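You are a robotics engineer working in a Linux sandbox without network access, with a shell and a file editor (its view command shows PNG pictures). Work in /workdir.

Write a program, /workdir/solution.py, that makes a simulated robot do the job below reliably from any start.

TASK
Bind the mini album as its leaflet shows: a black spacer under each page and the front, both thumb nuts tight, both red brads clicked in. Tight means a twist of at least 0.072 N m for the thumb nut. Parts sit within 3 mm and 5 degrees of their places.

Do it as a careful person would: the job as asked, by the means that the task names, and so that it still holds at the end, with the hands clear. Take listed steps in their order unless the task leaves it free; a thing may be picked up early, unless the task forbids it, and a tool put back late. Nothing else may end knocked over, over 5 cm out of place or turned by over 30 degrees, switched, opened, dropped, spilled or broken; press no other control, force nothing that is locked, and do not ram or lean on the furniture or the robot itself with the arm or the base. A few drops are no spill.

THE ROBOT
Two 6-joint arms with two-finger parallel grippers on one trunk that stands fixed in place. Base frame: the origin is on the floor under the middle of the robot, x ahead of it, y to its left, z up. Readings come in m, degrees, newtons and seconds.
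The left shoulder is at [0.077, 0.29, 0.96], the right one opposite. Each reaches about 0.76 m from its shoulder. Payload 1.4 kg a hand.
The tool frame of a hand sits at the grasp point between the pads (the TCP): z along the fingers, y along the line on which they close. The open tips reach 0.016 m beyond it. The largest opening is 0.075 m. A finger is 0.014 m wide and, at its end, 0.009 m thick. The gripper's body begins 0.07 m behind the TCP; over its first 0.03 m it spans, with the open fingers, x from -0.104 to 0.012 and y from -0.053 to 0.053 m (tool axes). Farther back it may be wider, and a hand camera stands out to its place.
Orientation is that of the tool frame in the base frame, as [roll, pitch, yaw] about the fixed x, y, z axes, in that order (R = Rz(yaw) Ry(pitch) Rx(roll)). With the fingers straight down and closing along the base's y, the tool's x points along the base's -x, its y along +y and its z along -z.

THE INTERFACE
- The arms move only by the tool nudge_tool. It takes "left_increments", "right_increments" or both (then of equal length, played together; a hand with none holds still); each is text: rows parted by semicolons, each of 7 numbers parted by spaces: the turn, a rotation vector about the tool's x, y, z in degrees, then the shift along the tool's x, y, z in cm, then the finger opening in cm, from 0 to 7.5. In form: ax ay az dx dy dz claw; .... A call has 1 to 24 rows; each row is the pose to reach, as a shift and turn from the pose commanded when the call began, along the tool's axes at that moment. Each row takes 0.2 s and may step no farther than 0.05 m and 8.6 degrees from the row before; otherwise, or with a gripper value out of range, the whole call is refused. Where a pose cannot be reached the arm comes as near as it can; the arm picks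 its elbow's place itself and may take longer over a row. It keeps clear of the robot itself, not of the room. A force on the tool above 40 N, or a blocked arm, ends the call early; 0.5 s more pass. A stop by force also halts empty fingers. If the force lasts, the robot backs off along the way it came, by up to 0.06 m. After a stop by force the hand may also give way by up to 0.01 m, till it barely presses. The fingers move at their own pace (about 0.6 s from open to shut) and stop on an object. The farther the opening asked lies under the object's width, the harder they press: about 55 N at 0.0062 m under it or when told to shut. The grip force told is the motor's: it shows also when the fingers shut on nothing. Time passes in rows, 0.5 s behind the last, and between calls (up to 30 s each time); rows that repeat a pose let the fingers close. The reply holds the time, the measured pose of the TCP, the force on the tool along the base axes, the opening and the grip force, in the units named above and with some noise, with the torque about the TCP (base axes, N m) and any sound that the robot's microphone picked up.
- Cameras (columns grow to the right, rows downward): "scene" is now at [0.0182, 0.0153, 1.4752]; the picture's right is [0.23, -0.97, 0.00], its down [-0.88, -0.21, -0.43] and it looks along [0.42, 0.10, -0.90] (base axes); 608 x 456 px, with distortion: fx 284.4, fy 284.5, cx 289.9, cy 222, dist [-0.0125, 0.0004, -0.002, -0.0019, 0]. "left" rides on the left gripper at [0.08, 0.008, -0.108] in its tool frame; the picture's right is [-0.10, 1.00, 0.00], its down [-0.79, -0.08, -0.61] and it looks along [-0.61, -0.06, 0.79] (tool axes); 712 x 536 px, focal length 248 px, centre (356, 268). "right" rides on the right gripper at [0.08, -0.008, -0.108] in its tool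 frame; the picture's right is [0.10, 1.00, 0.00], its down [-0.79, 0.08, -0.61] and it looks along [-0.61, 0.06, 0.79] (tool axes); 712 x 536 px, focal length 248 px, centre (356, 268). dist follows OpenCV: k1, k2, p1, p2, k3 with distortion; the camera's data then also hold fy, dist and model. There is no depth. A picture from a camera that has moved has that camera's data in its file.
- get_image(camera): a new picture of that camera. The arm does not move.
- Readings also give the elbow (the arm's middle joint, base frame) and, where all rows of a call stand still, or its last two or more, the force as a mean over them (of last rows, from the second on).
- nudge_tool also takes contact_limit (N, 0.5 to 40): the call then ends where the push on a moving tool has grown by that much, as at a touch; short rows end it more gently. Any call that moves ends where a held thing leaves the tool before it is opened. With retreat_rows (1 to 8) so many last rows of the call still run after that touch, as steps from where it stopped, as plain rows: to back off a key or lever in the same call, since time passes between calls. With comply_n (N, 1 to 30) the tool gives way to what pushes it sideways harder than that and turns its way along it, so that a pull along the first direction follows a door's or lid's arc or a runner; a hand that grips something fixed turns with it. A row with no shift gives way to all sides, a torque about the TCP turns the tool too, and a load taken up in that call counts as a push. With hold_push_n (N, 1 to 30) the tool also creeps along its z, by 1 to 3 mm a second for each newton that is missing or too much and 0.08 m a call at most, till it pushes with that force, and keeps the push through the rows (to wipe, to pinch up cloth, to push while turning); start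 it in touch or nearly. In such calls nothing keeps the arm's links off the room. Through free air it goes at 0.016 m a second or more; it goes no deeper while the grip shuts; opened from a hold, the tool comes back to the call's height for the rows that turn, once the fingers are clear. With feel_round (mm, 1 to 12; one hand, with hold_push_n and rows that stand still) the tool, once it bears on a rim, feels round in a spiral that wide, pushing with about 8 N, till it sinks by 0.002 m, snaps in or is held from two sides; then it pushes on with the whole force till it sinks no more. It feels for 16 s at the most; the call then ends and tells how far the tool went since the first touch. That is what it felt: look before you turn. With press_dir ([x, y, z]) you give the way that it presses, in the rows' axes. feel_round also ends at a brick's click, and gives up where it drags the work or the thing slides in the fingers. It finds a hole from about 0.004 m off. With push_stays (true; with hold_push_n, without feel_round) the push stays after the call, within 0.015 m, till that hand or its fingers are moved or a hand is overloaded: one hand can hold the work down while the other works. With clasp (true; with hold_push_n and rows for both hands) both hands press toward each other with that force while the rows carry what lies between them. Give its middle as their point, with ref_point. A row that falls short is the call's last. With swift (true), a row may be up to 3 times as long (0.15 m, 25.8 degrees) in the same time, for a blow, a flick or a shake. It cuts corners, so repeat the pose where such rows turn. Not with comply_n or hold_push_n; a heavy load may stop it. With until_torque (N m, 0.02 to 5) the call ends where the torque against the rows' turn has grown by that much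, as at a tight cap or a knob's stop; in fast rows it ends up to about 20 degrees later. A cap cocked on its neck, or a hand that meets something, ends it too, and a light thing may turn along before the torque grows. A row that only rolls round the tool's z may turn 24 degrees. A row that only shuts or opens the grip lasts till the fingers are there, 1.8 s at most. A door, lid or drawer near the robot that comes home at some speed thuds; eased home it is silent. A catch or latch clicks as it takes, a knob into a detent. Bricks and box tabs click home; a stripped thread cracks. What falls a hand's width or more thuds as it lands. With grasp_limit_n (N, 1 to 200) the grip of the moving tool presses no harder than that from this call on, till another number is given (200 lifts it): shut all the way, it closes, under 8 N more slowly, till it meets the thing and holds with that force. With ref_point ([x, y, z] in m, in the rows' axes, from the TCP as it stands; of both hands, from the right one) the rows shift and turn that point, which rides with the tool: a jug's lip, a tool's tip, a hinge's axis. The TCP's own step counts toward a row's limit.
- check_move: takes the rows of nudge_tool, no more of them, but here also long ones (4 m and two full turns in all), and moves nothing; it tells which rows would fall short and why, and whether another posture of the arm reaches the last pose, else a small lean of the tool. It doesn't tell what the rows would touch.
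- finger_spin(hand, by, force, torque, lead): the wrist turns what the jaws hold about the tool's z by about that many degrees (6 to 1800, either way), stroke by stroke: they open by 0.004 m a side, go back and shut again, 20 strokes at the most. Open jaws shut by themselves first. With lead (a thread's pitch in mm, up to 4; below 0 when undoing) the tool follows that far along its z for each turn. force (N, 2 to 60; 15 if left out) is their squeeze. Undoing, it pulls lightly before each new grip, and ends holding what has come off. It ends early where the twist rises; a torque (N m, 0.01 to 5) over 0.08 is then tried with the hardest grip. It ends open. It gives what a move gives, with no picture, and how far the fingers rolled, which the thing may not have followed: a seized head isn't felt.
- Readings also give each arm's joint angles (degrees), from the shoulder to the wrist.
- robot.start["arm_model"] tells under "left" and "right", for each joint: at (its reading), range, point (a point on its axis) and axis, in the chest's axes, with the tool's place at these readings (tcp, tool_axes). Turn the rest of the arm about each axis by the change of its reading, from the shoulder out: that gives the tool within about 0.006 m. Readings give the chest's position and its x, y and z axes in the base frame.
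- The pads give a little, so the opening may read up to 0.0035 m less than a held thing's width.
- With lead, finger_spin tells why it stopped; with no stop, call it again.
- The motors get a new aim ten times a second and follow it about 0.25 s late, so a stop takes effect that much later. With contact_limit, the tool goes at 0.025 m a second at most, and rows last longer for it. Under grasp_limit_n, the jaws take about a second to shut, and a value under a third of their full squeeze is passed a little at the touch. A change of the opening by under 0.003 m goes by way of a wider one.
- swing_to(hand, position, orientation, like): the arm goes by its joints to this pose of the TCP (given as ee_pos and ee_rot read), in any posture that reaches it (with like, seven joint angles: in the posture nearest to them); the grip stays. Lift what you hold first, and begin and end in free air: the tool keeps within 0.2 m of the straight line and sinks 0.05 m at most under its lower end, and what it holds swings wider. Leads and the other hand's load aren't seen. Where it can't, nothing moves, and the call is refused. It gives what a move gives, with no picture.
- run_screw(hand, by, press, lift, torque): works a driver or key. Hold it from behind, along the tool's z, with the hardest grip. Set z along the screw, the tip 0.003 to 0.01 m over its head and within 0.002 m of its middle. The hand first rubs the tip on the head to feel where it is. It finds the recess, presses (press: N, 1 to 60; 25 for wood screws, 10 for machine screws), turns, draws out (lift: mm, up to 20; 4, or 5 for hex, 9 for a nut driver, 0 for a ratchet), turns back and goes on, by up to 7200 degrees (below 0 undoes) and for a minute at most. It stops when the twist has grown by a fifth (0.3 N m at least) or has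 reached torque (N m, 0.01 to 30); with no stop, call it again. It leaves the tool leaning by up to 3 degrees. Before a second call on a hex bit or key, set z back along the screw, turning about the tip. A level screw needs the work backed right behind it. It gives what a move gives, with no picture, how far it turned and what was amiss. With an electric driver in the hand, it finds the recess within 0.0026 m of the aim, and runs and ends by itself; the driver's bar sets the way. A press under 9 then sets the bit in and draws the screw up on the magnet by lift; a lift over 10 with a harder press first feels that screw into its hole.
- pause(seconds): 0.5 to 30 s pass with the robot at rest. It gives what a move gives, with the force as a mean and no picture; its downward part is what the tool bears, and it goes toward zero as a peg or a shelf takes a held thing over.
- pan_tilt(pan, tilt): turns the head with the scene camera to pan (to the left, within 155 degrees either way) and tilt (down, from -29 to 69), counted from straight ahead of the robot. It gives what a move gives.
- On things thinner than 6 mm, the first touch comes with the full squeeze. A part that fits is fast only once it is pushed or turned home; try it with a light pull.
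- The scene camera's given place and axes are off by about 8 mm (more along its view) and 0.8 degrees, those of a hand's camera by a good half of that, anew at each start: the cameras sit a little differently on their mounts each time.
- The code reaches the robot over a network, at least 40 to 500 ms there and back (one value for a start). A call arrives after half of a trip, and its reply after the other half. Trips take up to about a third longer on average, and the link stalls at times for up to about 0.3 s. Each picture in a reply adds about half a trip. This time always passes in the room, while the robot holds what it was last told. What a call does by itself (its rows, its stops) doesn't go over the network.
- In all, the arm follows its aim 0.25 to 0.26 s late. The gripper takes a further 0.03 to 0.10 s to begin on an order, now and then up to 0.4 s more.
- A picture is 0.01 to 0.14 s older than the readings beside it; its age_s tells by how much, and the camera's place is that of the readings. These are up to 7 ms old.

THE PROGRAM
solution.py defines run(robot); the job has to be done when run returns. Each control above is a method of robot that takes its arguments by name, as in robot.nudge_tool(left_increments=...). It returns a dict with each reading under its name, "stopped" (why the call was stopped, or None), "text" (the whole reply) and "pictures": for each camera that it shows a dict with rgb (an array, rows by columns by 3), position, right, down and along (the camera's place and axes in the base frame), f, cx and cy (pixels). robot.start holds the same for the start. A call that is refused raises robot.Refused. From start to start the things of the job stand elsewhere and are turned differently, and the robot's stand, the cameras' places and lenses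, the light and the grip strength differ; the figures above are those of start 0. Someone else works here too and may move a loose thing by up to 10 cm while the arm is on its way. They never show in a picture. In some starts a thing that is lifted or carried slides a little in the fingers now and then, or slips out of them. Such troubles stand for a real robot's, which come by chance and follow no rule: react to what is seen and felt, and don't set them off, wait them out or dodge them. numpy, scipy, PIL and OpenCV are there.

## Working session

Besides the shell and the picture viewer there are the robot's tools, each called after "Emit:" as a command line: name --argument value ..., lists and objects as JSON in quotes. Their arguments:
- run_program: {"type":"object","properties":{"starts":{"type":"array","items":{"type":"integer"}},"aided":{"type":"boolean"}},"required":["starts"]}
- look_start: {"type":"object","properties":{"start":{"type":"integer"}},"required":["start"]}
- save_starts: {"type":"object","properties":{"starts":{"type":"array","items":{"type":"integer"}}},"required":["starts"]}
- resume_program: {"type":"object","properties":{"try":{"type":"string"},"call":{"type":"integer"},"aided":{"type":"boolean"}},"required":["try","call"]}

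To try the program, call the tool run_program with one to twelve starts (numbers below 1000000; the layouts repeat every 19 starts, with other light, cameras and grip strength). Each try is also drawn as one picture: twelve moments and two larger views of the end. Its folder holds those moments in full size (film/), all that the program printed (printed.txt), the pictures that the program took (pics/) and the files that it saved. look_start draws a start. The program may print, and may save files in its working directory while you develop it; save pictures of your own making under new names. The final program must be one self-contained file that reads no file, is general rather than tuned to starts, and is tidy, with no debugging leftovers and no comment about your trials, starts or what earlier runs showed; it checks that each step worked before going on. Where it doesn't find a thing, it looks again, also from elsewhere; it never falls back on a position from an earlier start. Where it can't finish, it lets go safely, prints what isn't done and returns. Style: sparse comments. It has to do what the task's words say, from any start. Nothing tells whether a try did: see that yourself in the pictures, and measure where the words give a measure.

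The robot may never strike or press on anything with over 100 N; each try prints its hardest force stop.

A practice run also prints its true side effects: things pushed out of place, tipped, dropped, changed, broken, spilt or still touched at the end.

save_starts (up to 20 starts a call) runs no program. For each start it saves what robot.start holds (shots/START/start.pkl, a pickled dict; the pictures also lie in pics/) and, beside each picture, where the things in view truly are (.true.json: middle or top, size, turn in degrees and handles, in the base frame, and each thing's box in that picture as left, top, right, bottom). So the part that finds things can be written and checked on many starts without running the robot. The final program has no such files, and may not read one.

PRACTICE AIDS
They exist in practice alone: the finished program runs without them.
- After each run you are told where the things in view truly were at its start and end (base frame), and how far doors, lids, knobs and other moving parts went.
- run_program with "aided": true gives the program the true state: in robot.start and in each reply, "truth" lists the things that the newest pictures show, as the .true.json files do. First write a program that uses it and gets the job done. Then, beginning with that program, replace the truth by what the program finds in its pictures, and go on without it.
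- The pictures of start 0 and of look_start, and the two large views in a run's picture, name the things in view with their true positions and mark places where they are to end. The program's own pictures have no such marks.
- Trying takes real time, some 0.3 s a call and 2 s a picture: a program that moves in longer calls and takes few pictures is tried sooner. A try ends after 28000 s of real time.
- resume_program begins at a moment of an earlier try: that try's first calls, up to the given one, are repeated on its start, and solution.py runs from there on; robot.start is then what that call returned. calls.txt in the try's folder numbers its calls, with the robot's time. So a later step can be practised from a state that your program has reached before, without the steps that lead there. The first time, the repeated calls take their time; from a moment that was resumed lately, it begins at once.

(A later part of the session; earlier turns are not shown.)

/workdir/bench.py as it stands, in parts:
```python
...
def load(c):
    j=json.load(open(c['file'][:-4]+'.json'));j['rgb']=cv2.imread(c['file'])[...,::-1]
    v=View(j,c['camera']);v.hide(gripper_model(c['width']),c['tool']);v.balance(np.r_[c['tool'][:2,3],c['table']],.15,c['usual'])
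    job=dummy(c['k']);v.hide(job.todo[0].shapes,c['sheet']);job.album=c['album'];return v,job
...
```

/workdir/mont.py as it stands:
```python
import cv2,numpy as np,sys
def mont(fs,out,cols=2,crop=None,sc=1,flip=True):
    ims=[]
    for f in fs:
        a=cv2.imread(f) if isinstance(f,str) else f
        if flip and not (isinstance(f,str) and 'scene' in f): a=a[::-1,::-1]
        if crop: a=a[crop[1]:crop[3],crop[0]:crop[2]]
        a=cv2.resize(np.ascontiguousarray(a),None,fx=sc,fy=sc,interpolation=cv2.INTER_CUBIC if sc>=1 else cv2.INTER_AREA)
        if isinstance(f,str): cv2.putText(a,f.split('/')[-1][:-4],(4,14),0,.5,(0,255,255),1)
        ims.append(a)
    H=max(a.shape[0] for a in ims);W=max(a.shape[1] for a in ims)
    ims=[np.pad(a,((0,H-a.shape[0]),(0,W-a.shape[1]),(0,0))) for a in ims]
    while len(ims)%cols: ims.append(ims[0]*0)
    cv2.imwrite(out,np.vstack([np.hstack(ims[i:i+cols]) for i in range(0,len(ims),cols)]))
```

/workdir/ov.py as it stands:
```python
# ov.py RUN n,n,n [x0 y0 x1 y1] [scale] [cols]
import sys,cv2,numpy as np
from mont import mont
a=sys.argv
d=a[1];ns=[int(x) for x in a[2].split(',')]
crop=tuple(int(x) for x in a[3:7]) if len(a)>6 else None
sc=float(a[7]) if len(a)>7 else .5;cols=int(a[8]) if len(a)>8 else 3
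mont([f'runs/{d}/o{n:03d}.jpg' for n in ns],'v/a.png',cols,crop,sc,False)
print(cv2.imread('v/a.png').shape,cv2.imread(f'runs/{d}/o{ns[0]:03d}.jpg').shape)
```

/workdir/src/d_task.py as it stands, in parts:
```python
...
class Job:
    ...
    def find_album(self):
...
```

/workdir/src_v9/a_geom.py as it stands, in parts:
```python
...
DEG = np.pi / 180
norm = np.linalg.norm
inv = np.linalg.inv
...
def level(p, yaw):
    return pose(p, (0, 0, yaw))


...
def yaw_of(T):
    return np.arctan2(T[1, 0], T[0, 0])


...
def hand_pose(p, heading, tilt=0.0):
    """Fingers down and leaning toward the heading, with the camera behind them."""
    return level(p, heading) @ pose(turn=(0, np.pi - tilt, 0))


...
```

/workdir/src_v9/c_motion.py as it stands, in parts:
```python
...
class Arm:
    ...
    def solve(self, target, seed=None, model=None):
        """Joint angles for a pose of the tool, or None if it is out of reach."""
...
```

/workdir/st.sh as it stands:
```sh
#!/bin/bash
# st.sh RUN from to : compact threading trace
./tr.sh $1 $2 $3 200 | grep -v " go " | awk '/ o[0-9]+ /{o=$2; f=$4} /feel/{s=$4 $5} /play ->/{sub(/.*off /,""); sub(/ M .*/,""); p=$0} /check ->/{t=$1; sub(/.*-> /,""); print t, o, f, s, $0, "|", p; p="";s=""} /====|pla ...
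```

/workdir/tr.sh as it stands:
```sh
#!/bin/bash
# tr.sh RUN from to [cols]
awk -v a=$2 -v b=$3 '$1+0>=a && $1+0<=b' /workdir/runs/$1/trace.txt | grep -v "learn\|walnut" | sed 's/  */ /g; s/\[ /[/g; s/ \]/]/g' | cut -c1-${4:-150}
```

```bash
cd /workdir && head -22 runs/020_start44/trace.txt | sed 's/  */ /g' | cut -c1-130 | grep -v " go \|learn"; echo; ./st.sh 020_start50 529 600 | cut -c1-140; ./tr.sh 020_start50 588 626 | grep -v TRUE | cut -c1-130; python3 ov.py 020_start44 1 0 0 1216 912 1 1
```

```text
 4 o001 walnut 0.97 125 [ 16.85 18.06 -53.23 0.01 0.07 1.6 ] (6 fits)
 4 o001 black 0.86 60 [-0.98 1.23 -0.44 -0. 0.05 -1.08] (12 fits)
 4 o001 blue 0.94 98 [ 2.01 -2.1 -0.37 0. -0.01 -2.11] (4 fits)
 4 o001 red 0.81 81 [ 1.22 -0.46 -0.35 0.02 0.02 -2.53] (4 fits)
 4 o001 cream 0.68 75 [ 0.08 -0.76 -0.21 -0.01 -0.03 2. ] (4 fits)
 4 o001 green 0.92 48 [ 0.06 -0.28 0.03 -0.01 0. -2.73] (4 fits)
 4 o001 pine 0.94 48 [ 2.34 0.5 -0.32 0. -0.01 -3.52] (4 fits)
 4 o001 brass 1.0 14 [ 1.33 -0.12 0.14 0. 0. 0.04] (5 fits)
 4 find_album -> [369.8 -30.3 747. ] yaw -46.4 lean 0.0
 spacer [545.9 0.9 750. ] yaw 44.3 lean 0.0
 blue [261.9 110.7 747.3] yaw -137.1 lean 0.0
 spacer [510. 29.9 749.8] yaw 44.8 lean 0.0
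 red [ 557. -215.8 747.3] yaw 42.5 lean 0.0
 spacer [477.7 62.7 749.8] yaw 44.2 lean 0.0
 cream [750.3 126.2 747.5] yaw -142.0 lean 0.0
 spacer [446.2 95.8 749.2] yaw 43.9 lean 0.0
 green [201.6 176.8 747.7] yaw -137.7 lean 0.0
 spacer [415.2 130. 749.8] yaw 44.9 lean 0.0
 front [341.7 228.5 748.4] yaw -54.8 lean 0.0
 nut [613.1 5.5 732.8] yaw 0.0 lean 0.0

 529 seated -> True [-0.72 0.1 -0.52 1.09 0.33 -0.26]
 529 bind ==== spacer call 285
 529 plan -> spacer cost 6 left grip [-4. 0. 13.] tilt 15
546 o089 0.94  [-0.17 -11.29 14.9 -0.17 -11.33 14.42] | 
549 o090 0.93  [-2.35 -0.39 4.15 -2.35 -0.46 3.68] | 
555 o091 0.83 [2.52.5] [-2.77 -0.15 -3.87 -2.79 -0.41 -5.56] | [-1.92 0.23 -5.65] [0.12 0.92 -0.04] F [1.8, -2.6, -0.1]
561 o092 0.88 [1.81.7] [-0.61 1.04 -4.59 -0.62 1.1 -5.43] | [0.46 0.85 1.43] [0.33 0.3 0.04] F [0.1, -1.7, 2.4]
567 o093 0.89 [3.13.1] [-0.71 1.11 -4.96 -0.71 1.13 -5.19] | [-0.94 1.8 1.62] [0.32 -0.1 0.09] F [-2.5, 1.8, 3.5]
573 o094 0.87 [2.52.5] [-0.62 0.86 -4.46 -0.62 0.88 -4.62] | [-0.61 0.51 2.49] [-0.04 0.07 0.01] F [5.7, -4.6, 2.8]
579 o095 0.91 [1.81.7] [-0.73 0.58 -4.88 -0.73 0.58 -5.35] | [-0.77 -0.32 1.49] [0.19 0.2 0.05] F [-0.7, 0.2, 6.7]
585 o096 0.91 [3.13.1] [-0.6 0.68 -4.69 -0.6 0.72 -4.76] | [-0.62 0.25 1.8] [0.1 0.15 -0.04] F [-0.8, 1.1, 5.6]
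 591 seated -> False [-0.29 0.93 10.62 -0.49 0.72 0.06]
 591 bind ==== spacer call 314
 591 plan -> spacer cost 7 left grip [-4. 0. 13.] tilt 15
 589 grip -> w 24.5 f 0.0
 591 go -> [395. 3. 843.] x2 off [1.04 -1.18 -1.97] [-0.05 0.06 0.02] F [0.9, -0.7, -1.3] w 24.5
 591 o097 black 0.95 184 [0.25 0.93 5.26 -0.55 0.7 0.01] (2 fits)
 591 seated -> False [-0.29 0.93 10.62 -0.49 0.72 0.06]
 591 bind ==== spacer call 314
 591 plan -> spacer cost 7 left grip [-4. 0. 13.] tilt 15
 593 go -> [394. 6. 865.] x1 off [0.62 0.19 1.66] [-0.21 -0.62 -0.1] F [-1.3, 1.6, -1.0] w 33.5
 593 o098 black 0.94 177 [-0.02 -0.02 -0.14 0.08 -0.06 0.] (8 fits)
 593 sight -> True [396.9 3.6 807.2] yaw -45.2 lean 1.1
 596 go -> [394. 6. 834.] x2 off [0.35 0.23 0.58] [-0.34 -0.26 0.19] F [3.1, -2.0, -0.3] w 33.5
 596 o099 black 0.96 183 [-0.16 -1.15 0.86 -0.36 0.06 -0.02] 
 596 sight -> True [396. 2.9 808.1] yaw -45.2 lean 1.3
 598 go -> [393. 6. 821.] x1 off [-0.14 -0.85 -1.02] [0.09 0.22 -0.12] F [4.6, -4.1, 0.3] w 33.5
 599 grip -> w 14.7 f 50.4
 600 grip -> w 33.8 f 0.1
 602 go -> [393. 6. 821.] x1 off [-0.2 0.75 0.35] [0.01 0.16 -0.] F [0.5, -0.1, -0.9] w 33.8
 603 grip -> w 0.1 f 38.0
 604 grip -> w 34.0 f 0.0
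 604 take -> False
 604 bind ==== spacer call 325
 604 plan -> spacer cost 7 left grip [-4. 0. 13.] tilt 15
 606 go -> [393. 6. 866.] x1 off [1.02 -1.24 3.53] [-0.43 -0.36 -0.11] F [8.9, -5.8, 0.1] w 34.0
 606 o100 black 0.9 178 [0.04 0. -0.13 -0.08 -0.05 -0.01] (8 fits)
 606 sight -> True [395.1 4. 800.8] yaw -45.2 lean 2.0
 609 go -> [392. 7. 827.] x2 off [1.37 0.09 -2.18] [0. 0.11 0.02] F [-0.3, -0.6, 0.6] w 34.0
 609 o101 black 0.87 185 [-0.1 -0.56 -0.76 -0.02 -0.29 -0.15] (7 fits)
 609 sight -> True [394.6 3.7 800.1] yaw -45.4 lean 1.8
 611 go -> [392. 6. 813.] x1 off [-0.49 1.48 0.98] [0.09 0.3 -0.07] F [0.4, -0.3, 0.9] w 34.0
 612 grip -> w 0.1 f 38.7
 613 grip -> w 34.1 f 0.0
 613 take -> False
 613 bind ==== spacer call 333
 613 plan -> spacer cost 7 left grip [-4. 0. 13.] tilt 15
 615 go -> [392. 6. 858.] x1 off [0.57 -1.67 0.03] [-0.14 -0.45 -0.08] F [0.2, 0.7, -1.0] w 34.1
 615 o102 black 0.88 176 [0.57 -0.21 -1.15 0.37 -0.47 -0.03] (8 fits)
 615 sight -> True [395.2 0.3 796.6] yaw -45.1 lean 0.8
 617 go -> [392. 3. 823.] x1 off [-1.18 0.25 0.76] [0.21 0.39 0.] F [-0.6, 0.7, -0.2] w 34.1
 617 o103 black 0.84 182 [-1.13 0.3 1.12 -0.29 1.05 -0.08] (7 fits)
 617 sight -> True [394.6 1.3 797.7] yaw -45.1 lean 0.6
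 621 go -> [392. 4. 810.] x3 off [-0.94 0.36 2.57] [-0.09 0.49 0.03] F [-0.6, 0.9, 6.5] w 34.0
 624 grip -> w 0.0 f 38.5
 625 grip -> w 33.8 f 0.1
 625 take -> False
 625 bind ==== spacer call 343
 625 plan -> spacer cost 7 left grip [-4. 0. 13.] tilt 15
(912, 1216, 3) (912, 1216, 3)
```

View /workdir/v/a.png

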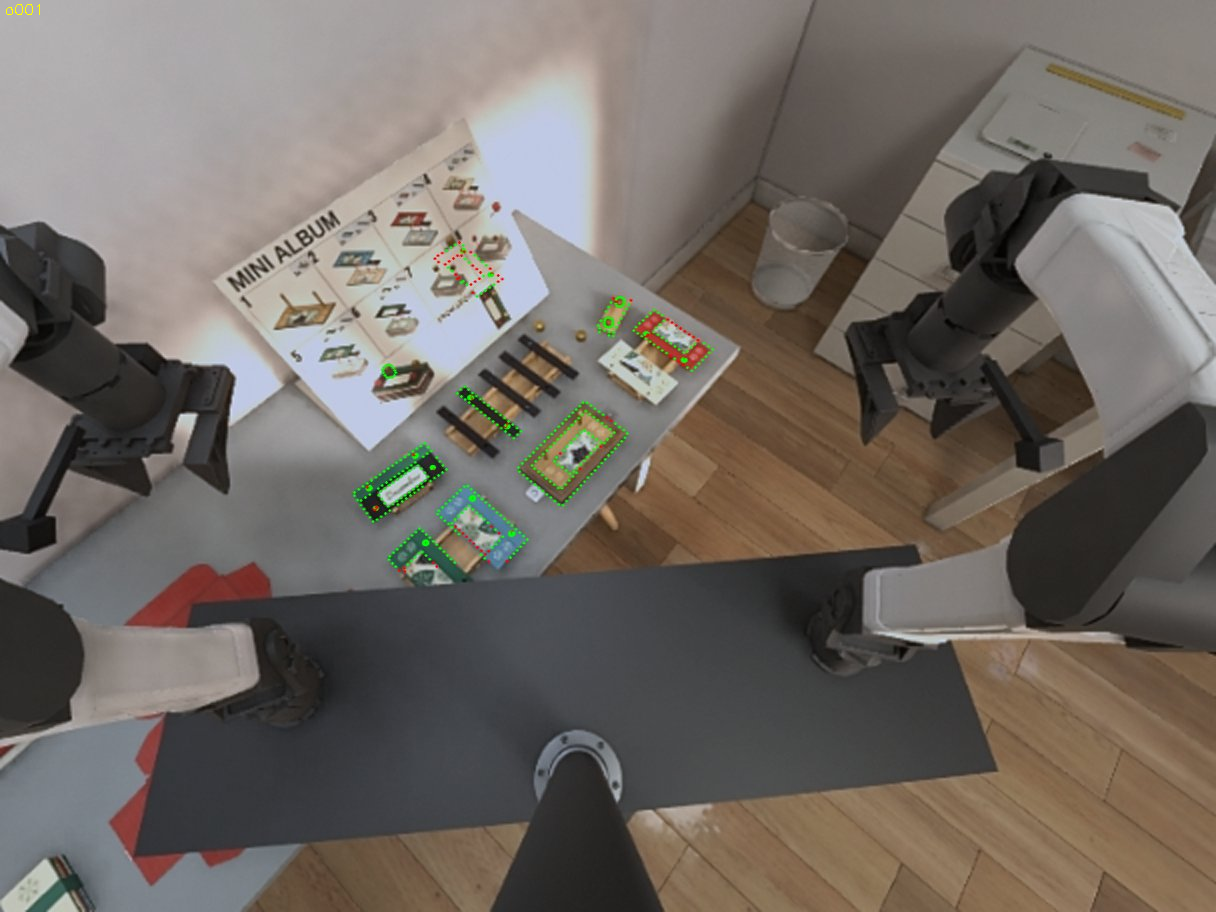

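```bash
cd /workdir && sed 's/  */ /g; s/\[ /[/g' runs/020_start55/trace.txt | grep "TRUE\|====\|TROUBLE\|check ->\|TEXT\|calibrate\|plan\|sight ->" | awk '/TRUE/{t=$0; sub(/.*TRUE/,"",t); if(t!=p) print; p=t; next} {print}' | cut -c1-170 | head -50
```

```text
 27 TRUE back [-0. 0. 18.] y-45 t0
 41 calibrate -> left J [-0.32 2.15 -1.59 3.9 0.94 0.33] sag [-0.75 0.42 -0.41] base [9.87 5.66 1.81] tool [0.77 -0.47 -0.68 0.11 0.64 0.04]
 69 calibrate -> right J [-0.02 0.37 0.85 1.41 0.11 3.1 ] sag [0.17 -0.95 -0.89] base [10.66 -0.67 -0.6 ] tool [0.31 0.84 -0.5 -0.25 0.52 0.18]
 69 bind ==== spacer call 25
 69 plan -> spacer cost 10 right grip [-5. 0. 13.] tilt 20
 76 sight -> True [526.2 2.2 760.7] yaw 38.5 lean 0.6
 79 sight -> True [525.9 1.9 761.6] yaw 38.6 lean 0.6
 91 bind ==== spacer call 42
 91 plan -> spacer cost 10 right grip [-5. 0. 13.] tilt 20
 93 sight -> True [525.9 2.9 761.2] yaw 38.6 lean 0.7
 94 sight -> True [525.2 2.3 760.2] yaw 38.6 lean 0.5
 110 bind ==== spacer call 59
 110 plan -> spacer cost 10 right grip [-5. 0. 13.] tilt 20
 112 sight -> True [525.4 2. 761.4] yaw 38.5 lean 0.5
 115 sight -> True [524.8 2.2 761.3] yaw 38.6 lean 0.3
 125 TEXT stopped in row 11 (right hand): the held thing left the tool; the commanded pose is now the measured one
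 125 go TROUBLE the right arm was stopped: stopped in row 11 (right hand): the held thing left the tool; the commanded pose is now the measured one
 125 bind TROUBLE the right arm was stopped: stopped in row 11 (right hand): the held thing left the tool; the commanded pose is now the measured one
 134 bind ==== spacer call 77
 134 plan -> spacer cost 12 left grip [4. -0. 13.] tilt 15
 141 sight -> True [432. -7.8 757.9] yaw 160.6 lean 10.0
 143 sight -> True [432.8 -5.3 754.8] yaw 160.5 lean 10.4
 152 bind ==== spacer call 87
 152 plan -> spacer cost 7 left grip [4. -0. 13.] tilt 15
 153 TRUE back [-6.4 -0.7 20. ] y-45 t1
 153 sight -> True [438.9 0.4 746.8] yaw 140.2 lean 1.7
 153 bind ==== spacer call 89
 153 plan -> spacer cost 6 left grip [4. -0. 13.] tilt 15
 158 sight -> True [440.8 3.4 745.1] yaw 140.4 lean 0.7
 159 sight -> True [439.7 3.6 745.1] yaw 140.3 lean 0.9
 169 bind ==== spacer call 101
 169 plan -> spacer cost 6 left grip [4. -0. 13.] tilt 15
 172 sight -> True [445.9 8.1 745.8] yaw 140.9 lean 0.5
 174 sight -> True [444.9 9.4 745.1] yaw 140.8 lean 0.7
 184 check -> [-0.21 -12.59 13.15 -0.21 -12.81 13.86]
 186 check -> [-0.06 0.21 2.56 -0.06 -0.16 2.4 ]
 191 check -> [-3.32 0.11 1.41 -3.32 0.22 1.18]
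 197 check -> [2.55 1.83 1.55 2.55 2.04 0.69]
 203 check -> [-4.6 1.12 1.06 -4.61 1.34 -0.22]
 205 check -> [-3.61 1.25 8.43 -3.63 1.81 6.96]
 211 TRUE back [-7.1 0. 20. ] y-45 t1
 211 check -> [0.37 -0.62 1.48 0.37 -0.51 2.1 ]
 217 check -> [-2.48 -0.05 1.35 -2.48 -0.51 1.24]
 223 check -> [-1.63 -0.32 1.72 -1.63 -0.48 1.01]
 229 check -> [-0.06 -0.42 1.62 -0.06 -0.75 1.34]
 235 TRUE back [-6.4 0.7 20. ] y-45 t1
 235 check -> [-0.6 -0.71 1.48 -0.61 -1.49 1.14]
 241 check -> [1.54 -1.55 1.83 1.54 -1.93 1.5 ]
 247 check -> [1.03 -0.63 1.93 1.03 -1.06 1.61]
 252 check -> [0.1 1.76 2.89 0.1 1.31 2.13]
```

View /workdir/runs/020_start55/film.png

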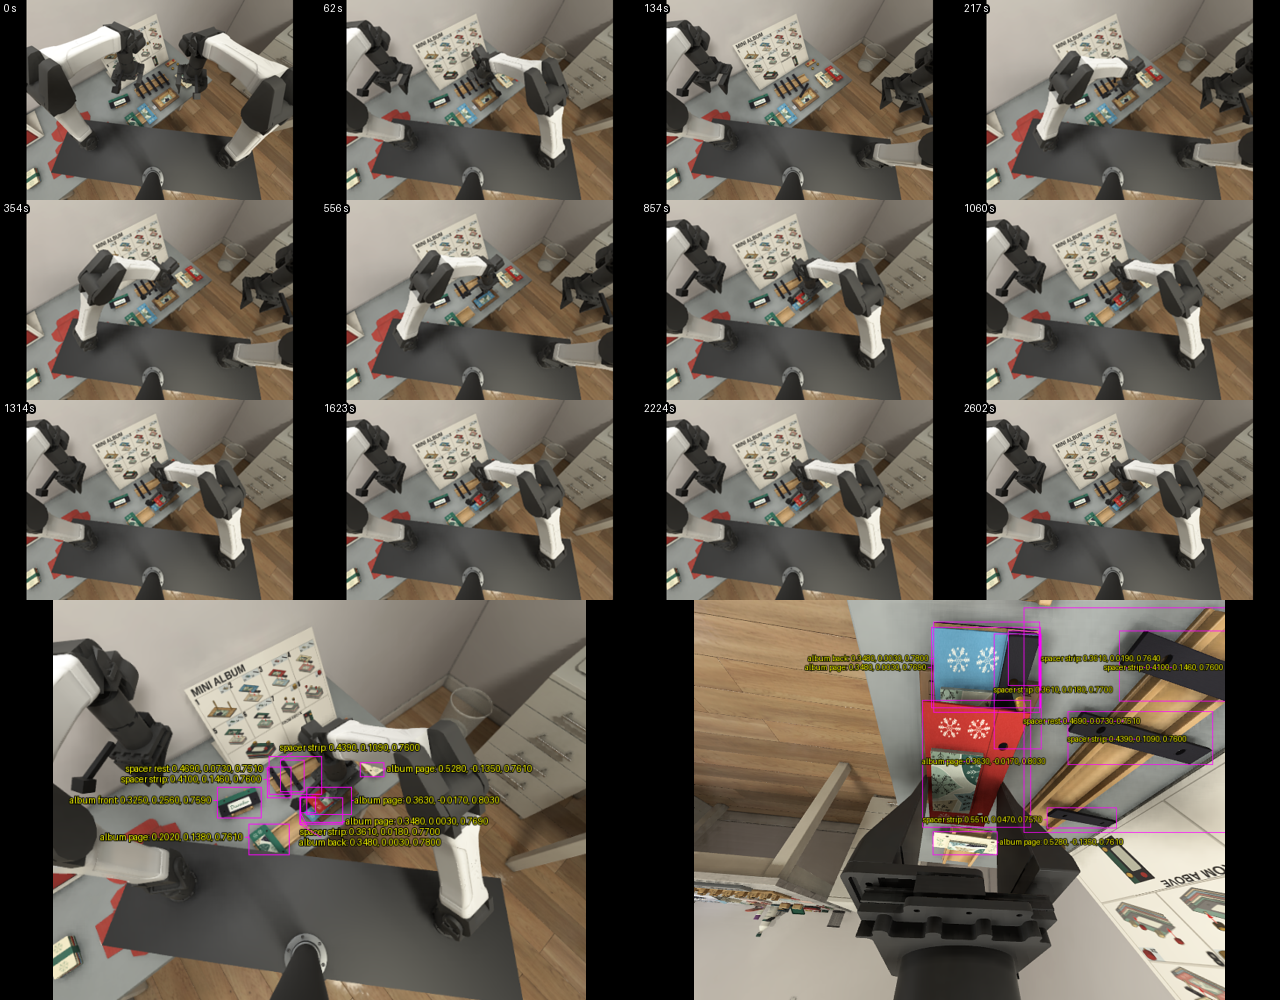

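```bash
cd /workdir && ./tr.sh 020_start55 76 126 | grep -v "TRUE\| o0" | cut -c1-125; for r in 020_start45 020_start51 018_start42; do echo $r;  grep -B400 "left the tool" runs/$r/trace.txt | grep "====\|plan\|grip ->" | tail -3 | sed 's/  */ /g'| cut -c1-100;  grep -A400 "left the tool" runs/$r/trace.txt | grep "left the tool\|====\|plan\|sight ->\|recover ->\|find ->\|seated\|take ->" | head -16 | sed 's/  */ /g' | cut -c1-100 | grep -v TROUBLE; done
```

```text
 76 go -> [520. -0. 817.] x2 off [0.4 0.43 1.63] [0.01 -0.24 0.2] F [-1.3, -0.8, -0.5] w 33.9
 76 sight -> True [526.2 2.2 760.7] yaw 38.5 lean 0.6
 79 go -> [522. -1. 787.] x2 off [1.57 -1.43 1.49] [0.39 -0.21 0.02] F [11.2, 7.2, -1.8] w 33.9
 79 sight -> True [525.9 1.9 761.6] yaw 38.6 lean 0.6
 88 go -> [522. -2. 774.] x8 off [2.03 1.32 5.45] [0.19 -0.42 0.09] F [4.9, 2.2, -1.2] w 33.9
 90 grip -> w 0.0 f 43.4
 91 grip -> w 33.8 f 0.0
 91 take -> False
 91 bind ==== spacer call 42
 91 plan -> spacer cost 10 right grip [-5. 0. 13.] tilt 20
 93 go -> [522. -2. 819.] x1 off [-0.1 -0.7 -2.64] [-0.08 0.02 0.03] F [-4.2, -3.8, -2.0] w 33.8
 93 sight -> True [525.9 2.9 761.2] yaw 38.6 lean 0.7
 94 go -> [522. -0. 788.] x1 off [-0.26 -0.09 -0.35] [0.1 0.07 -0.01] F [-0.2, -0.1, 0.1] w 33.8
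 94 sight -> True [525.2 2.3 760.2] yaw 38.6 lean 0.5
 96 go -> [521. -1. 773.] x1 off [-0.47 0.51 0.53] [0.01 0.1 0.01] F [0.4, 0.2, 1.5] w 33.8
 98 grip -> w 14.6 f 49.0
 99 grip -> w 33.6 f 0.0
 108 go -> [521. -1. 773.] x8 off [0.79 -0.07 1.26] [0.36 -0.13 -0.06] F [-0.3, -0.4, -0.4] w 33.6
 109 grip -> w 0.8 f 0.1
 110 grip -> w 33.5 f 0.1
 110 take -> False
 110 bind ==== spacer call 59
 110 plan -> spacer cost 10 right grip [-5. 0. 13.] tilt 20
 112 go -> [521. -1. 818.] x1 off [0.65 1.16 1.49] [-0.06 -0.37 0.07] F [8.5, 5.7, -1.5] w 33.5
 112 sight -> True [525.4 2. 761.4] yaw 38.5 lean 0.5
 115 go -> [521. -1. 788.] x2 off [1.61 0.93 -0.02] [-0.01 -0.03 0.06] F [9.7, 6.7, -0.8] w 33.5
 115 sight -> True [524.8 2.2 761.3] yaw 38.6 lean 0.3
 118 go -> [521. -1. 774.] x2 off [-0.86 -0.29 -0.02] [0.02 0.29 -0.04] F [0.8, 1.0, -0.6] w 33.5
 119 grip -> w 14.3 f 40.7
 119 take -> True
 121 go -> [520. -1. 788.] x1 off [1.39 0.35 3.72] [0.4 -0.44 -0.] F [-1.1, -0.6, -2.0] w 14.3
 122 go -> [522. -1. 825.] x1 off [0.35 0.07 0.2] [-0. 0. -0.] F [0.2, -0.6, -2.0] w 14.3
 125 TEXT stopped in row 11 (right hand): the held thing left the tool; the commanded pose is now the measured one
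 125 STOPPED stopped in row 11 (right hand): the held thing left the tool; the commanded pose is now the measured one
 125 go TROUBLE the right arm was stopped: stopped in row 11 (right hand): the held thing left the tool; the commanded pose i
 125 bind TROUBLE the right arm was stopped: stopped in row 11 (right hand): the held thing left the tool; the commanded pose
 125 recover spacer
 126 go -> [424. -9. 837.] x1 off [1.06 2.29 0.3] [-0.03 -0.1 0.1] F [-6.5, -6.1, -1.3] w 0.1
 126 recover -> None
 126 find spacer
020_start45
 118 bind ==== blue call 53
 118 plan -> blue cost 12 right grip [ 0. -0. 12.] tilt 0
 130 grip -> w 56.6 f 51.5
 136 TEXT stopped in row 14 (right hand): the held thing left the tool; the commanded pose is now th
 136 STOPPED stopped in row 14 (right hand): the held thing left the tool; the commanded pose is now
 137 recover -> None
 145 find -> [300.5 36.5 768.2] yaw -113.3 lean 0.0
 145 bind ==== blue call 70
 145 plan -> blue cost 5 left grip [-3. 0. 12.] tilt 10
 150 sight -> True [304.5 33.1 767.8] yaw -116.4 lean 18.3
 154 sight -> True [304.1 34. 767.5] yaw -116.5 lean 18.0
 163 take -> False
 163 bind ==== blue call 81
 163 plan -> blue cost 5 left grip [-3. 0. 12.] tilt 10
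 165 sight -> True [302.3 35.4 767.1] yaw -122.1 lean 18.3
 168 sight -> True [301.9 35.1 767.5] yaw -122.1 lean 18.7
 173 take -> True
020_start51
 556 bind ==== front call 281
 556 plan -> front cost 6 left grip [-3. 0. 12.] tilt 10
 572 grip -> w 56.6 f 54.5
 579 TEXT stopped in row 12 (left hand): the held thing left the tool; the commanded pose is now the
 579 STOPPED stopped in row 12 (left hand): the held thing left the tool; the commanded pose is now 
 580 recover -> None
 591 find -> [345.1 -39.4 799.2] yaw -46.6 lean 0.0
 591 bind ==== front call 302
 591 plan -> front cost 8 right grip [-3. 0. 12.] tilt 10
 598 sight -> True [343.7 -36.6 800.4] yaw -45.9 lean 1.2
 602 sight -> True [343.6 -36. 800.4] yaw -45.9 lean 0.7
 608 take -> True
 631 seated -> True [-0.08 -0.46 -0.36 0.22 0.98 -0.57]
 631 screw_on ==== nut call 324
 631 plan -> nut cost 25 right grip [-7. -2. 19.] tilt 40
 668 screw_on ==== nut call 351
 668 plan -> nut cost 21 right grip [ 0. -0. 19.] tilt 0
018_start42
 118 bind ==== blue call 50
 118 plan -> blue cost 8 right grip [ 3. -0. 12.] tilt 10
 134 grip -> w 56.5 f 49.1
 141 TEXT stopped in row 9 (right hand): the held thing left the tool; the commanded pose is now the
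 141 STOPPED stopped in row 9 (right hand): the held thing left the tool; the commanded pose is now 
 142 recover -> None
 152 find -> [304.3 67.7 762. ] yaw -92.5 lean 0.0
 152 bind ==== blue call 69
 152 plan -> blue cost 6 left grip [-3. 0. 12.] tilt 10
 158 sight -> True [304.5 64.7 762.5] yaw -93.0 lean 1.3
 160 sight -> True [304.2 64. 763. ] yaw -93.0 lean 1.4
 166 take -> True
 210 seated -> True [-1.28 0.57 0.5 0.47 -0.21 -0.02]
 210 bind ==== spacer call 97
 210 plan -> spacer cost 18 left grip [-5. 0. 13.] tilt 20
 218 sight -> True [501.7 61.4 764.8] yaw 51.0 lean 0.5
 221 sight -> True [501.2 61.2 764.1] yaw 51.1 lean 0.5
```

```bash
cd /workdir && for f in runs/0*/trace.txt; do awk -v f=$f '/====/{k=$4; n[k]++} /TEXT.*left the tool/{print f, $1, k} END{}' $f; done | sed 's/runs.//; s/.trace.txt//'; echo; for f in runs/0*/trace.txt; do awk '/====/{k=$4} /take -> True/{s++} /enter (nut|brad)/{n[$3]++} END{print s+0, n["nut"]+0, n["brad"]+0}' $f; done | awk '{a+=$1;b+=$2;c+=$3} END{print a,b,c}'; ls runs | cut -c1-3 | uniq -c | tr '\n' ' '; ls runs/020_start44/pics | head -5; cat lib.py | head -40
```

```text
009_start0 166 blue
012_start3 1978 nut
014_start0 380 nut
014_start15 355 nut
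014_start15 415 nut
014_start7 328 nut
015_start3 344 nut
015_start7 387 nut
017_start23 146 blue
018_start42 141 blue
020_start45 136 blue
020_start51 579 front
020_start55 125 spacer

547 40 41
      1 002       2 003       1 004       1 005       2 006       3 007       2 008       4 009       1 010       1 011       8 012      12 013      12 014      12 015       8 016      12 017      12 018      12 020 000_left.json
000_left.png
000_right.json
000_right.png
000_scene.json
import glob,pickle,json
from scipy.optimize import least_squares
src=''.join(open(f).read() for f in sorted(glob.glob('/workdir/src/[a-y]_*.py')))
exec(compile(src,'sol','exec'))
np.set_printoptions(suppress=True,linewidth=200,precision=2)
from mont import mont
def cam_of(pic):
    T=np.eye(4);T[:3,:3]=Rotation.from_matrix(np.array([pic['right'],pic['down'],pic['along']]).T).as_matrix();T[:3,3]=pic['position'];return T
def draw(view,items,sc=3,pad=15):
    im=cv2.resize(np.clip(view.rgb[...,::-1]*125,0,255).astype('u1'),None,fx=sc,fy=sc,interpolation=cv2.INTER_CUBIC);U=[]
    hid=cv2.resize(view.hidden,None,fx=sc,fy=sc,interpolation=cv2.INTER_NEAREST)
    cv2.drawContours(im,cv2.findContours(hid,cv2.RETR_LIST,cv2.CHAIN_APPROX_NONE)[0],-1,(255,0,255),1)
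    for shapes,T in items:
        C=inv(view.camera)@T
        for s,p,n in outline(view,shapes,C):
            if len(p)<3: continue
            u=view.pixels(apply(C,p));o,w=trace(view,s,u,n,2);U.append(u)
            for a,b,c in zip(u,o,w): cv2.circle(im,tuple(np.round(((a+.5)*sc-.5)*4).astype(int)),3,(0,255,0) if c>.3 and abs(b)<1 else (0,0,255),-1,cv2.LINE_AA,2)
    if not U: return im[::sc,::sc]
    U=np.vstack(U);a=np.maximum(U.min(0)-pad,0).astype(int)*sc;b=(U.max(0)+pad).astype(int)*sc
    return im[a[1]:b[1],a[0]:b[0]]
```

```bash
cd /workdir && ./tr.sh 020_start55 126 184 | grep -v "TRUE" | cut -c1-125 | head -40; python3 ov.py 020_start55 20,21,22,23 100 0 1024 842 .8 2
```

```text
 126 go -> [424. -9. 837.] x1 off [1.06 2.29 0.3] [-0.03 -0.1 0.1] F [-6.5, -6.1, -1.3] w 0.1
 126 recover -> None
 126 find spacer
 129 go -> [357. -66. 902.] x1 off [0.67 -1.6 -1.84] [0.19 0.15 0.12] F [5.7, 3.6, 0.1] w 75.0
 131 o020 black 0.63 57 [-2.36 4.51 -0.35 0. 0.02 2.06] (4 fits)
 131 go -> [308. -82. 902.] x1 off [0.06 -1.26 -1.] [0.02 0. -0.3] F [1.6, 0.8, 1.6] w 75.0
 134 o021 black 0.58 147 [0.52 -1.71 -0.25 0.02 0. -0.21] (4 fits)
 134 go -> [251. -365. 996.] x1 off [1.39 0.73 2.31] [-0.3 -0.3 0.44] F [-2.1, 0.7, -1.5] w 75.0
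 134 o022 black 0.63 27 [-4.84 0.27 0.41 0. 0. 0.35] (4 fits)
 134 find -> [425.3 -9.8 759.7] yaw 162.3 lean 0.0
 134 bind ==== spacer call 77
 134 plan -> spacer cost 12 left grip [4. -0. 13.] tilt 15
 140 go -> [421. -9. 825.] x1 off [6.15 2.23 -0.7] [0.25 -0.43 0.51] F [-1.8, 1.7, -0.2] w 34.3
 141 go -> [421. -9. 817.] x1 off [-1.69 -0.36 -0.22] [0.1 0.34 -0.07] F [1.2, -0.8, 0.3] w 34.3
 141 o023 black 0.94 167 [-0.77 -0.06 0.77 -0.96 0.36 0.03] (10 fits)
 141 sight -> True [432. -7.8 757.9] yaw 160.6 lean 10.0
 143 go -> [430. -6. 785.] x1 off [-7.72 -2.96 20.09] [-1.42 1.38 -0.91] F [-3.5, 2.7, 6.2] w 34.3
 143 o024 black 0.97 151 [-0.33 -2.93 -2.79 0.61 -0.07 -0.09] 
 143 sight -> True [432.8 -5.3 754.8] yaw 160.5 lean 10.4
 144 go -> [431. -3. 772.] x1 off [-7.25 -5.35 31.03] [-1.53 1.66 -0.79] F [-4.1, 1.3, 11.4] w 34.4
 149 play -> None off [6.04 0.3 1.03] [0.55 -1.41 -0.08] F [4.2, -3.9, 2.0] M [-0.03, 0.1, -0.03] w 34.3 f 1.5 
 151 grip -> w 0.1 f 43.6
 152 grip -> w 33.8 f 0.1
 152 take -> False
 152 bind ==== spacer call 87
 152 plan -> spacer cost 7 left grip [4. -0. 13.] tilt 15
 153 go -> [431. -3. 813.] x2 off [2.66 -0.58 0.16] [-0.34 -0.54 0.16] F [1.9, -1.2, -0.6] w 34.3
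 153 o025 black 1.0 184 [-0.49 -0.1 -0.72 -0.4 0.16 -0.05] (2 fits)
 153 sight -> True [438.9 0.4 746.8] yaw 140.2 lean 1.7
 153 take -> False
 153 bind ==== spacer call 89
 153 plan -> spacer cost 6 left grip [4. -0. 13.] tilt 15
 155 go -> [434. -4. 825.] x1 off [-1.33 0.99 -2.24] [0.18 0.26 -0.06] F [0.8, 0.2, -0.6] w 34.3
 157 go -> [436. 3. 825.] x1 off [-1.55 -1.32 0.82] [0.12 0.02 -0.01] F [2.4, -1.9, -0.3] w 34.3
 158 go -> [436. 3. 804.] x1 off [-0.02 0.15 -0.87] [0.02 -0.01 -0.49] F [-0.1, -0.3, 1.5] w 34.3
 158 o026 black 0.99 189 [-0.04 0.01 -0.1 0.09 0.01 0.01] (2 fits)
 158 sight -> True [440.8 3.4 745.1] yaw 140.4 lean 0.7
 159 go -> [438. 6. 772.] x1 off [0.25 -0.52 -0.71] [0.2 -0.06 -0.05] F [-0.2, -0.1, 1.0] w 34.3
 159 o027 black 0.99 198 [0.97 0.54 -0.06 0.15 -0.08 -0.07] 
 159 sight -> True [439.7 3.6 745.1] yaw 140.3 lean 0.9
(1348, 1478, 3) (842, 1024, 3)
```

View /workdir/v/a.png

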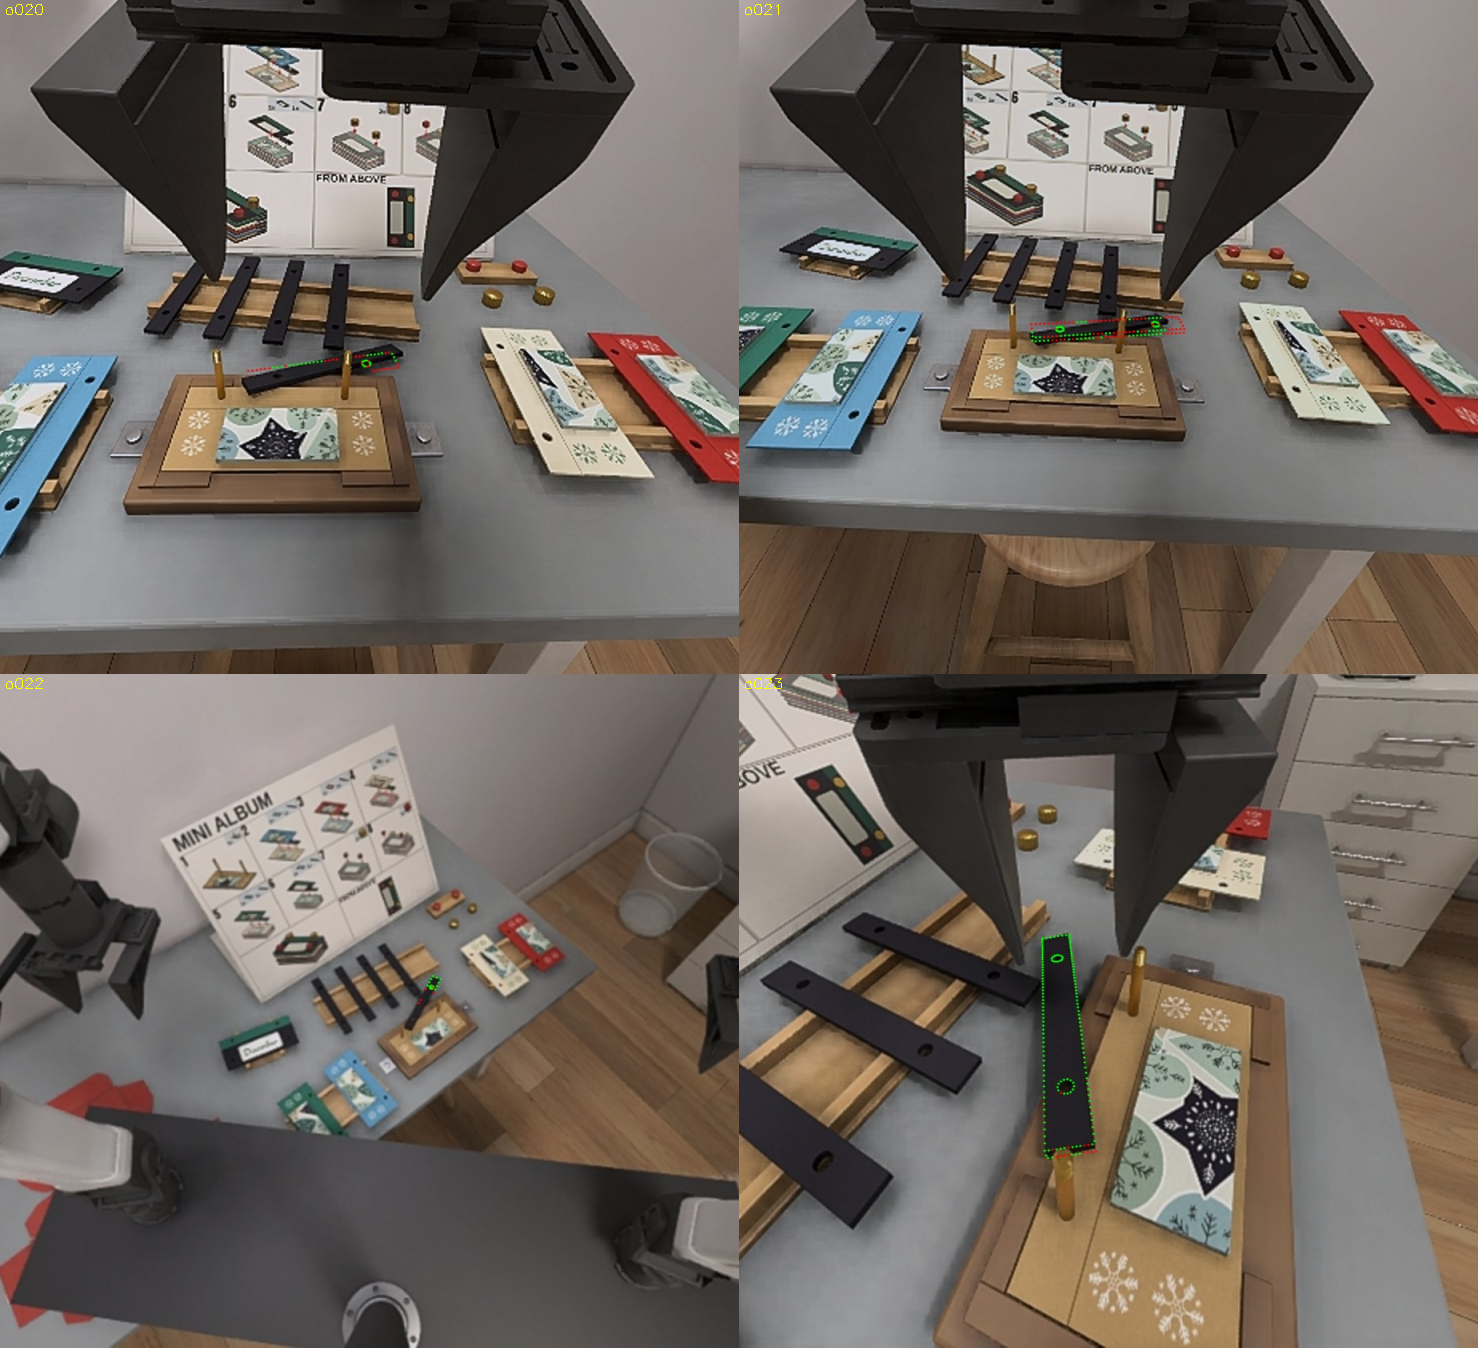

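```bash
cd /workdir && ls runs/020_start44/pics | grep scene; python3 -c "
import json;d=json.load(open('runs/020_start44/pics/003_scene.json'));print({k:(v if k!='truth' else '..') for k,v in d.items()})" 2>&1 | cut -c1-600; for r in runs/01[2-8]* runs/020*; do ls $r/pics | grep "scene.png" | sed -n 2p; done | sort | uniq -c; python3 - <<'E'
import json,glob
d=json.load(open(sorted(glob.glob('/workdir/shots/6/**/*scene*true.json',recursive=True))[0]))
d=d['things'] if isinstance(d,dict) else d
print([ (t['name'],t['centre']) for t in d if 'album' not in t['name'] and 'spacer' not in t['name']][:14])
E
cat replay.py | head -30
```

```text
000_scene.json
000_scene.png
003_scene.json
003_scene.png
204_scene.json
204_scene.png
217_scene.json
217_scene.png
238_scene.json
238_scene.png
{'position': [0.0203, -0.0066, 1.4758], 'right': [-0.0993, -0.9951, 0.0], 'down': [-0.8937, 0.0892, -0.4398], 'along': [0.4376, -0.0437, -0.8981], 'f': 266.4, 'cx': 289.9, 'cy': 222.0, 'fy': 266.5, 'dist': [-0.0125, 0.0004, -0.002, -0.0019, 0], 'model': 'radial', 'age_s': 0.015}
     20 003_scene.png
     36 004_scene.png
[('thumb nut', [0.599, -0.056, 0.752]), ('berry brad', [0.619, -0.106, 0.757]), ('thumb nut', [0.626, 0.015, 0.752]), ('berry brad', [0.662, -0.131, 0.757]), ('cover rest', [0.343, 0.235, 0.751])]
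from lib import *
import os
class Run:
    def __init__(s,d):
        s.d=d='runs/'+d;s.L=pickle.load(open(d+'/log.pkl','rb'));s.looks={}
        P=sorted([f for f in os.listdir(d+'/pics') if f.endswith('.png') and 'scene' not in f and not f.startswith('000')],key=lambda f:int(f.split('_')[0]))
        for l,f in zip([l for l in s.L if l[0]=='look'],P): s.looks[l[1]]=(l,d+'/pics/'+f)
    def view(s,n):
        l,f=s.looks[n];j=json.load(open(f[:-4]+'.json'));j['rgb']=cv2.imread(f)[...,::-1]
        v=View(j,l[4]);v.tool,v.width,v.held,v.side,v.table=l[5],l[7],l[11],l[2],l[12];v.hide(gripper_model(l[7]),l[5]);return v.balance(np.r_[l[5][:2,3],l[12]],.15)
    def fits(s,n,colour):
        F=[l for l in s.L if l[0]=='fit' and l[1]==n and l[2][0]==colour]
        l=max(F,key=lambda l:l[5][2]);return s.looks[n][0][4]@inv(l[3])@l[5][0],l[5][2]
def crop(v,p,r,sc=6,gain=125):
    u=v.project(np.array(p)).astype(int);im=np.clip(v.rgb[...,::-1]*gain,0,255).astype('u1');im=np.pad(im,((200,200),(200,200),(0,0)));u=u+200
    return cv2.resize(im[u[1]-r[1]:u[1]+r[1],u[0]-r[0]:u[0]+r[0]],None,fx=sc,fy=sc,interpolation=cv2.INTER_CUBIC)ls: cannot access 'runs/012_start0/pics': No such file or directory
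ls: cannot access 'runs/012_start11/pics': No such file or directory
ls: cannot access 'runs/012_start12/pics': No such file or directory
ls: cannot access 'runs/012_start18/pics': No such file or directory
ls: cannot access 'runs/012_start3/pics': No such file or directory
ls: cannot access 'runs/012_start4/pics': No such file or directory
ls: cannot access 'runs/012_start5/pics': No such file or directory
ls: cannot access 'runs/012_start7/pics': No such file or directory
ls: cannot access 'runs/013_start0/pics': No such file or directory
ls: cannot access 'runs/013_start1/pics': No such file or directory
ls: cannot access 'runs/013_start10/pics': No such file or directory
ls: cannot access 'runs/013_start11/pics': No such file or directory
ls: cannot access 'runs/013_start13/pics': No such file or directory
ls: cannot access 'runs/013_start15/pics': No such file or directory
ls: cannot access 'runs/013_start16/pics': No such file or directory
ls: cannot access 'runs/013_start18/pics': No such file or directory
ls: cannot access 'runs/013_start2/pics': No such file or directory
ls: cannot access 'runs/013_start3/pics': No such file or directory
ls: cannot access 'runs/013_start6/pics': No such file or directory
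ls: cannot access 'runs/013_start8/pics': No such file or directory
ls: cannot access 'runs/014_start0/pics': No such file or directory
ls: cannot access 'runs/014_start1/pics': No such file or directory
ls: cannot access 'runs/014_start14/pics': No such file or directory
ls: cannot access 'runs/014_start15/pics': No such file or directory
ls: cannot access 'runs/014_start17/pics': No such file or directory
ls: cannot access 'runs/014_start2/pics': No such file or directory
ls: cannot access 'runs/014_start3/pics': No such file or directory
ls: cannot access 'runs/014_start4/pics': No such file or directory
ls: cannot access 'runs/014_start5/pics': No such file or directory
ls: cannot access 'runs/014_start6/pics': No such file or directory
ls: cannot access 'runs/014_start7/pics': No such file or directory
ls: cannot access 'runs/014_start8/pics': No such file or directory
```

```bash
cd /workdir && cat > an81.py <<'E'
from lib import *
import sys,os
from multiprocessing import Pool
def truth(n):
    out={}
    for f in glob.glob('/workdir/shots/%d/**/*true.json'%(n%19),recursive=True):
        d=json.load(open(f)); d=d['things'] if isinstance(d,dict) else d
        for t in d: out[(t['name'],tuple(t['centre']))]=1
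    return [(k[0],np.array(k[1])) for k in out]
class R:
    def __init__(s,n,pic): s.start=pickle.load(open('shots/%d/start.pkl'%(n%19),'rb')); s.pic=pic
    def get_image(s,camera): return dict(pictures=dict(scene=s.pic))
    def pan_tilt(s,**k): pass
def make(d):
    n=int(d.split('start')[1]); f=sorted(glob.glob(d+'/pics/*scene.png'))[1]
    pic=json.load(open(f[:-4]+'.json')); pic['rgb']=cv2.imread(f)[...,::-1]
    job=Job(R(n,pic))
    for a in job.arms:
        a.parked=True; a.q=a.solve(a.chest@hand_pose((.25,.37 if a.side=='left' else -.37,.04),0),model=a.nominal)
    return n,job
def one(d):
    n,job=make(d)
    job.find_album()
    fix=level((.377,-.026,.76),-45*DEG)@inv(job.album)
    if abs(yaw_of(fix))>1: fix=level((.377,-.026,.76),135*DEG)@inv(job.album)
    tr=truth(n); out=[]
    for p in job.todo:
        if p.T is None: out.append('%s MISSING'%p.name); continue
        c=(fix@p.T)[:2,3]; key={'spacer':'spacer strip','front':'album front','nut':'thumb nut','brad':'berry brad'}.get(p.name,'album page')
        e=min([norm(c-t[:2]) for nm,t in tr if nm==key]+[9])
        if e>(.045 if p.name=='brad' else .025): out.append('%s off %.0f at %s'%(p.name,e*1000,np.round(c,2)))
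    return d[5:],out
if __name__=='__main__':
    D={}
    for d in sorted(glob.glob('runs/0[12]*')):
        if len(glob.glob(d+'/pics/*scene.png'))>1: D[d.split('start')[1]]=d
    with Pool(2) as P:
        for d,out in P.imap(one,list(D.values())):
            if out: print(d,out)
    print(len(D))
E
time python3 an81.py
```

```text
018_start38 ['nut MISSING']
020_start44 ['cream off 422 at [0.64 0.31]']
020_start51 ['nut MISSING']
48
real	5m12.528s
user	10m9.814s
sys	0m0.830s
```

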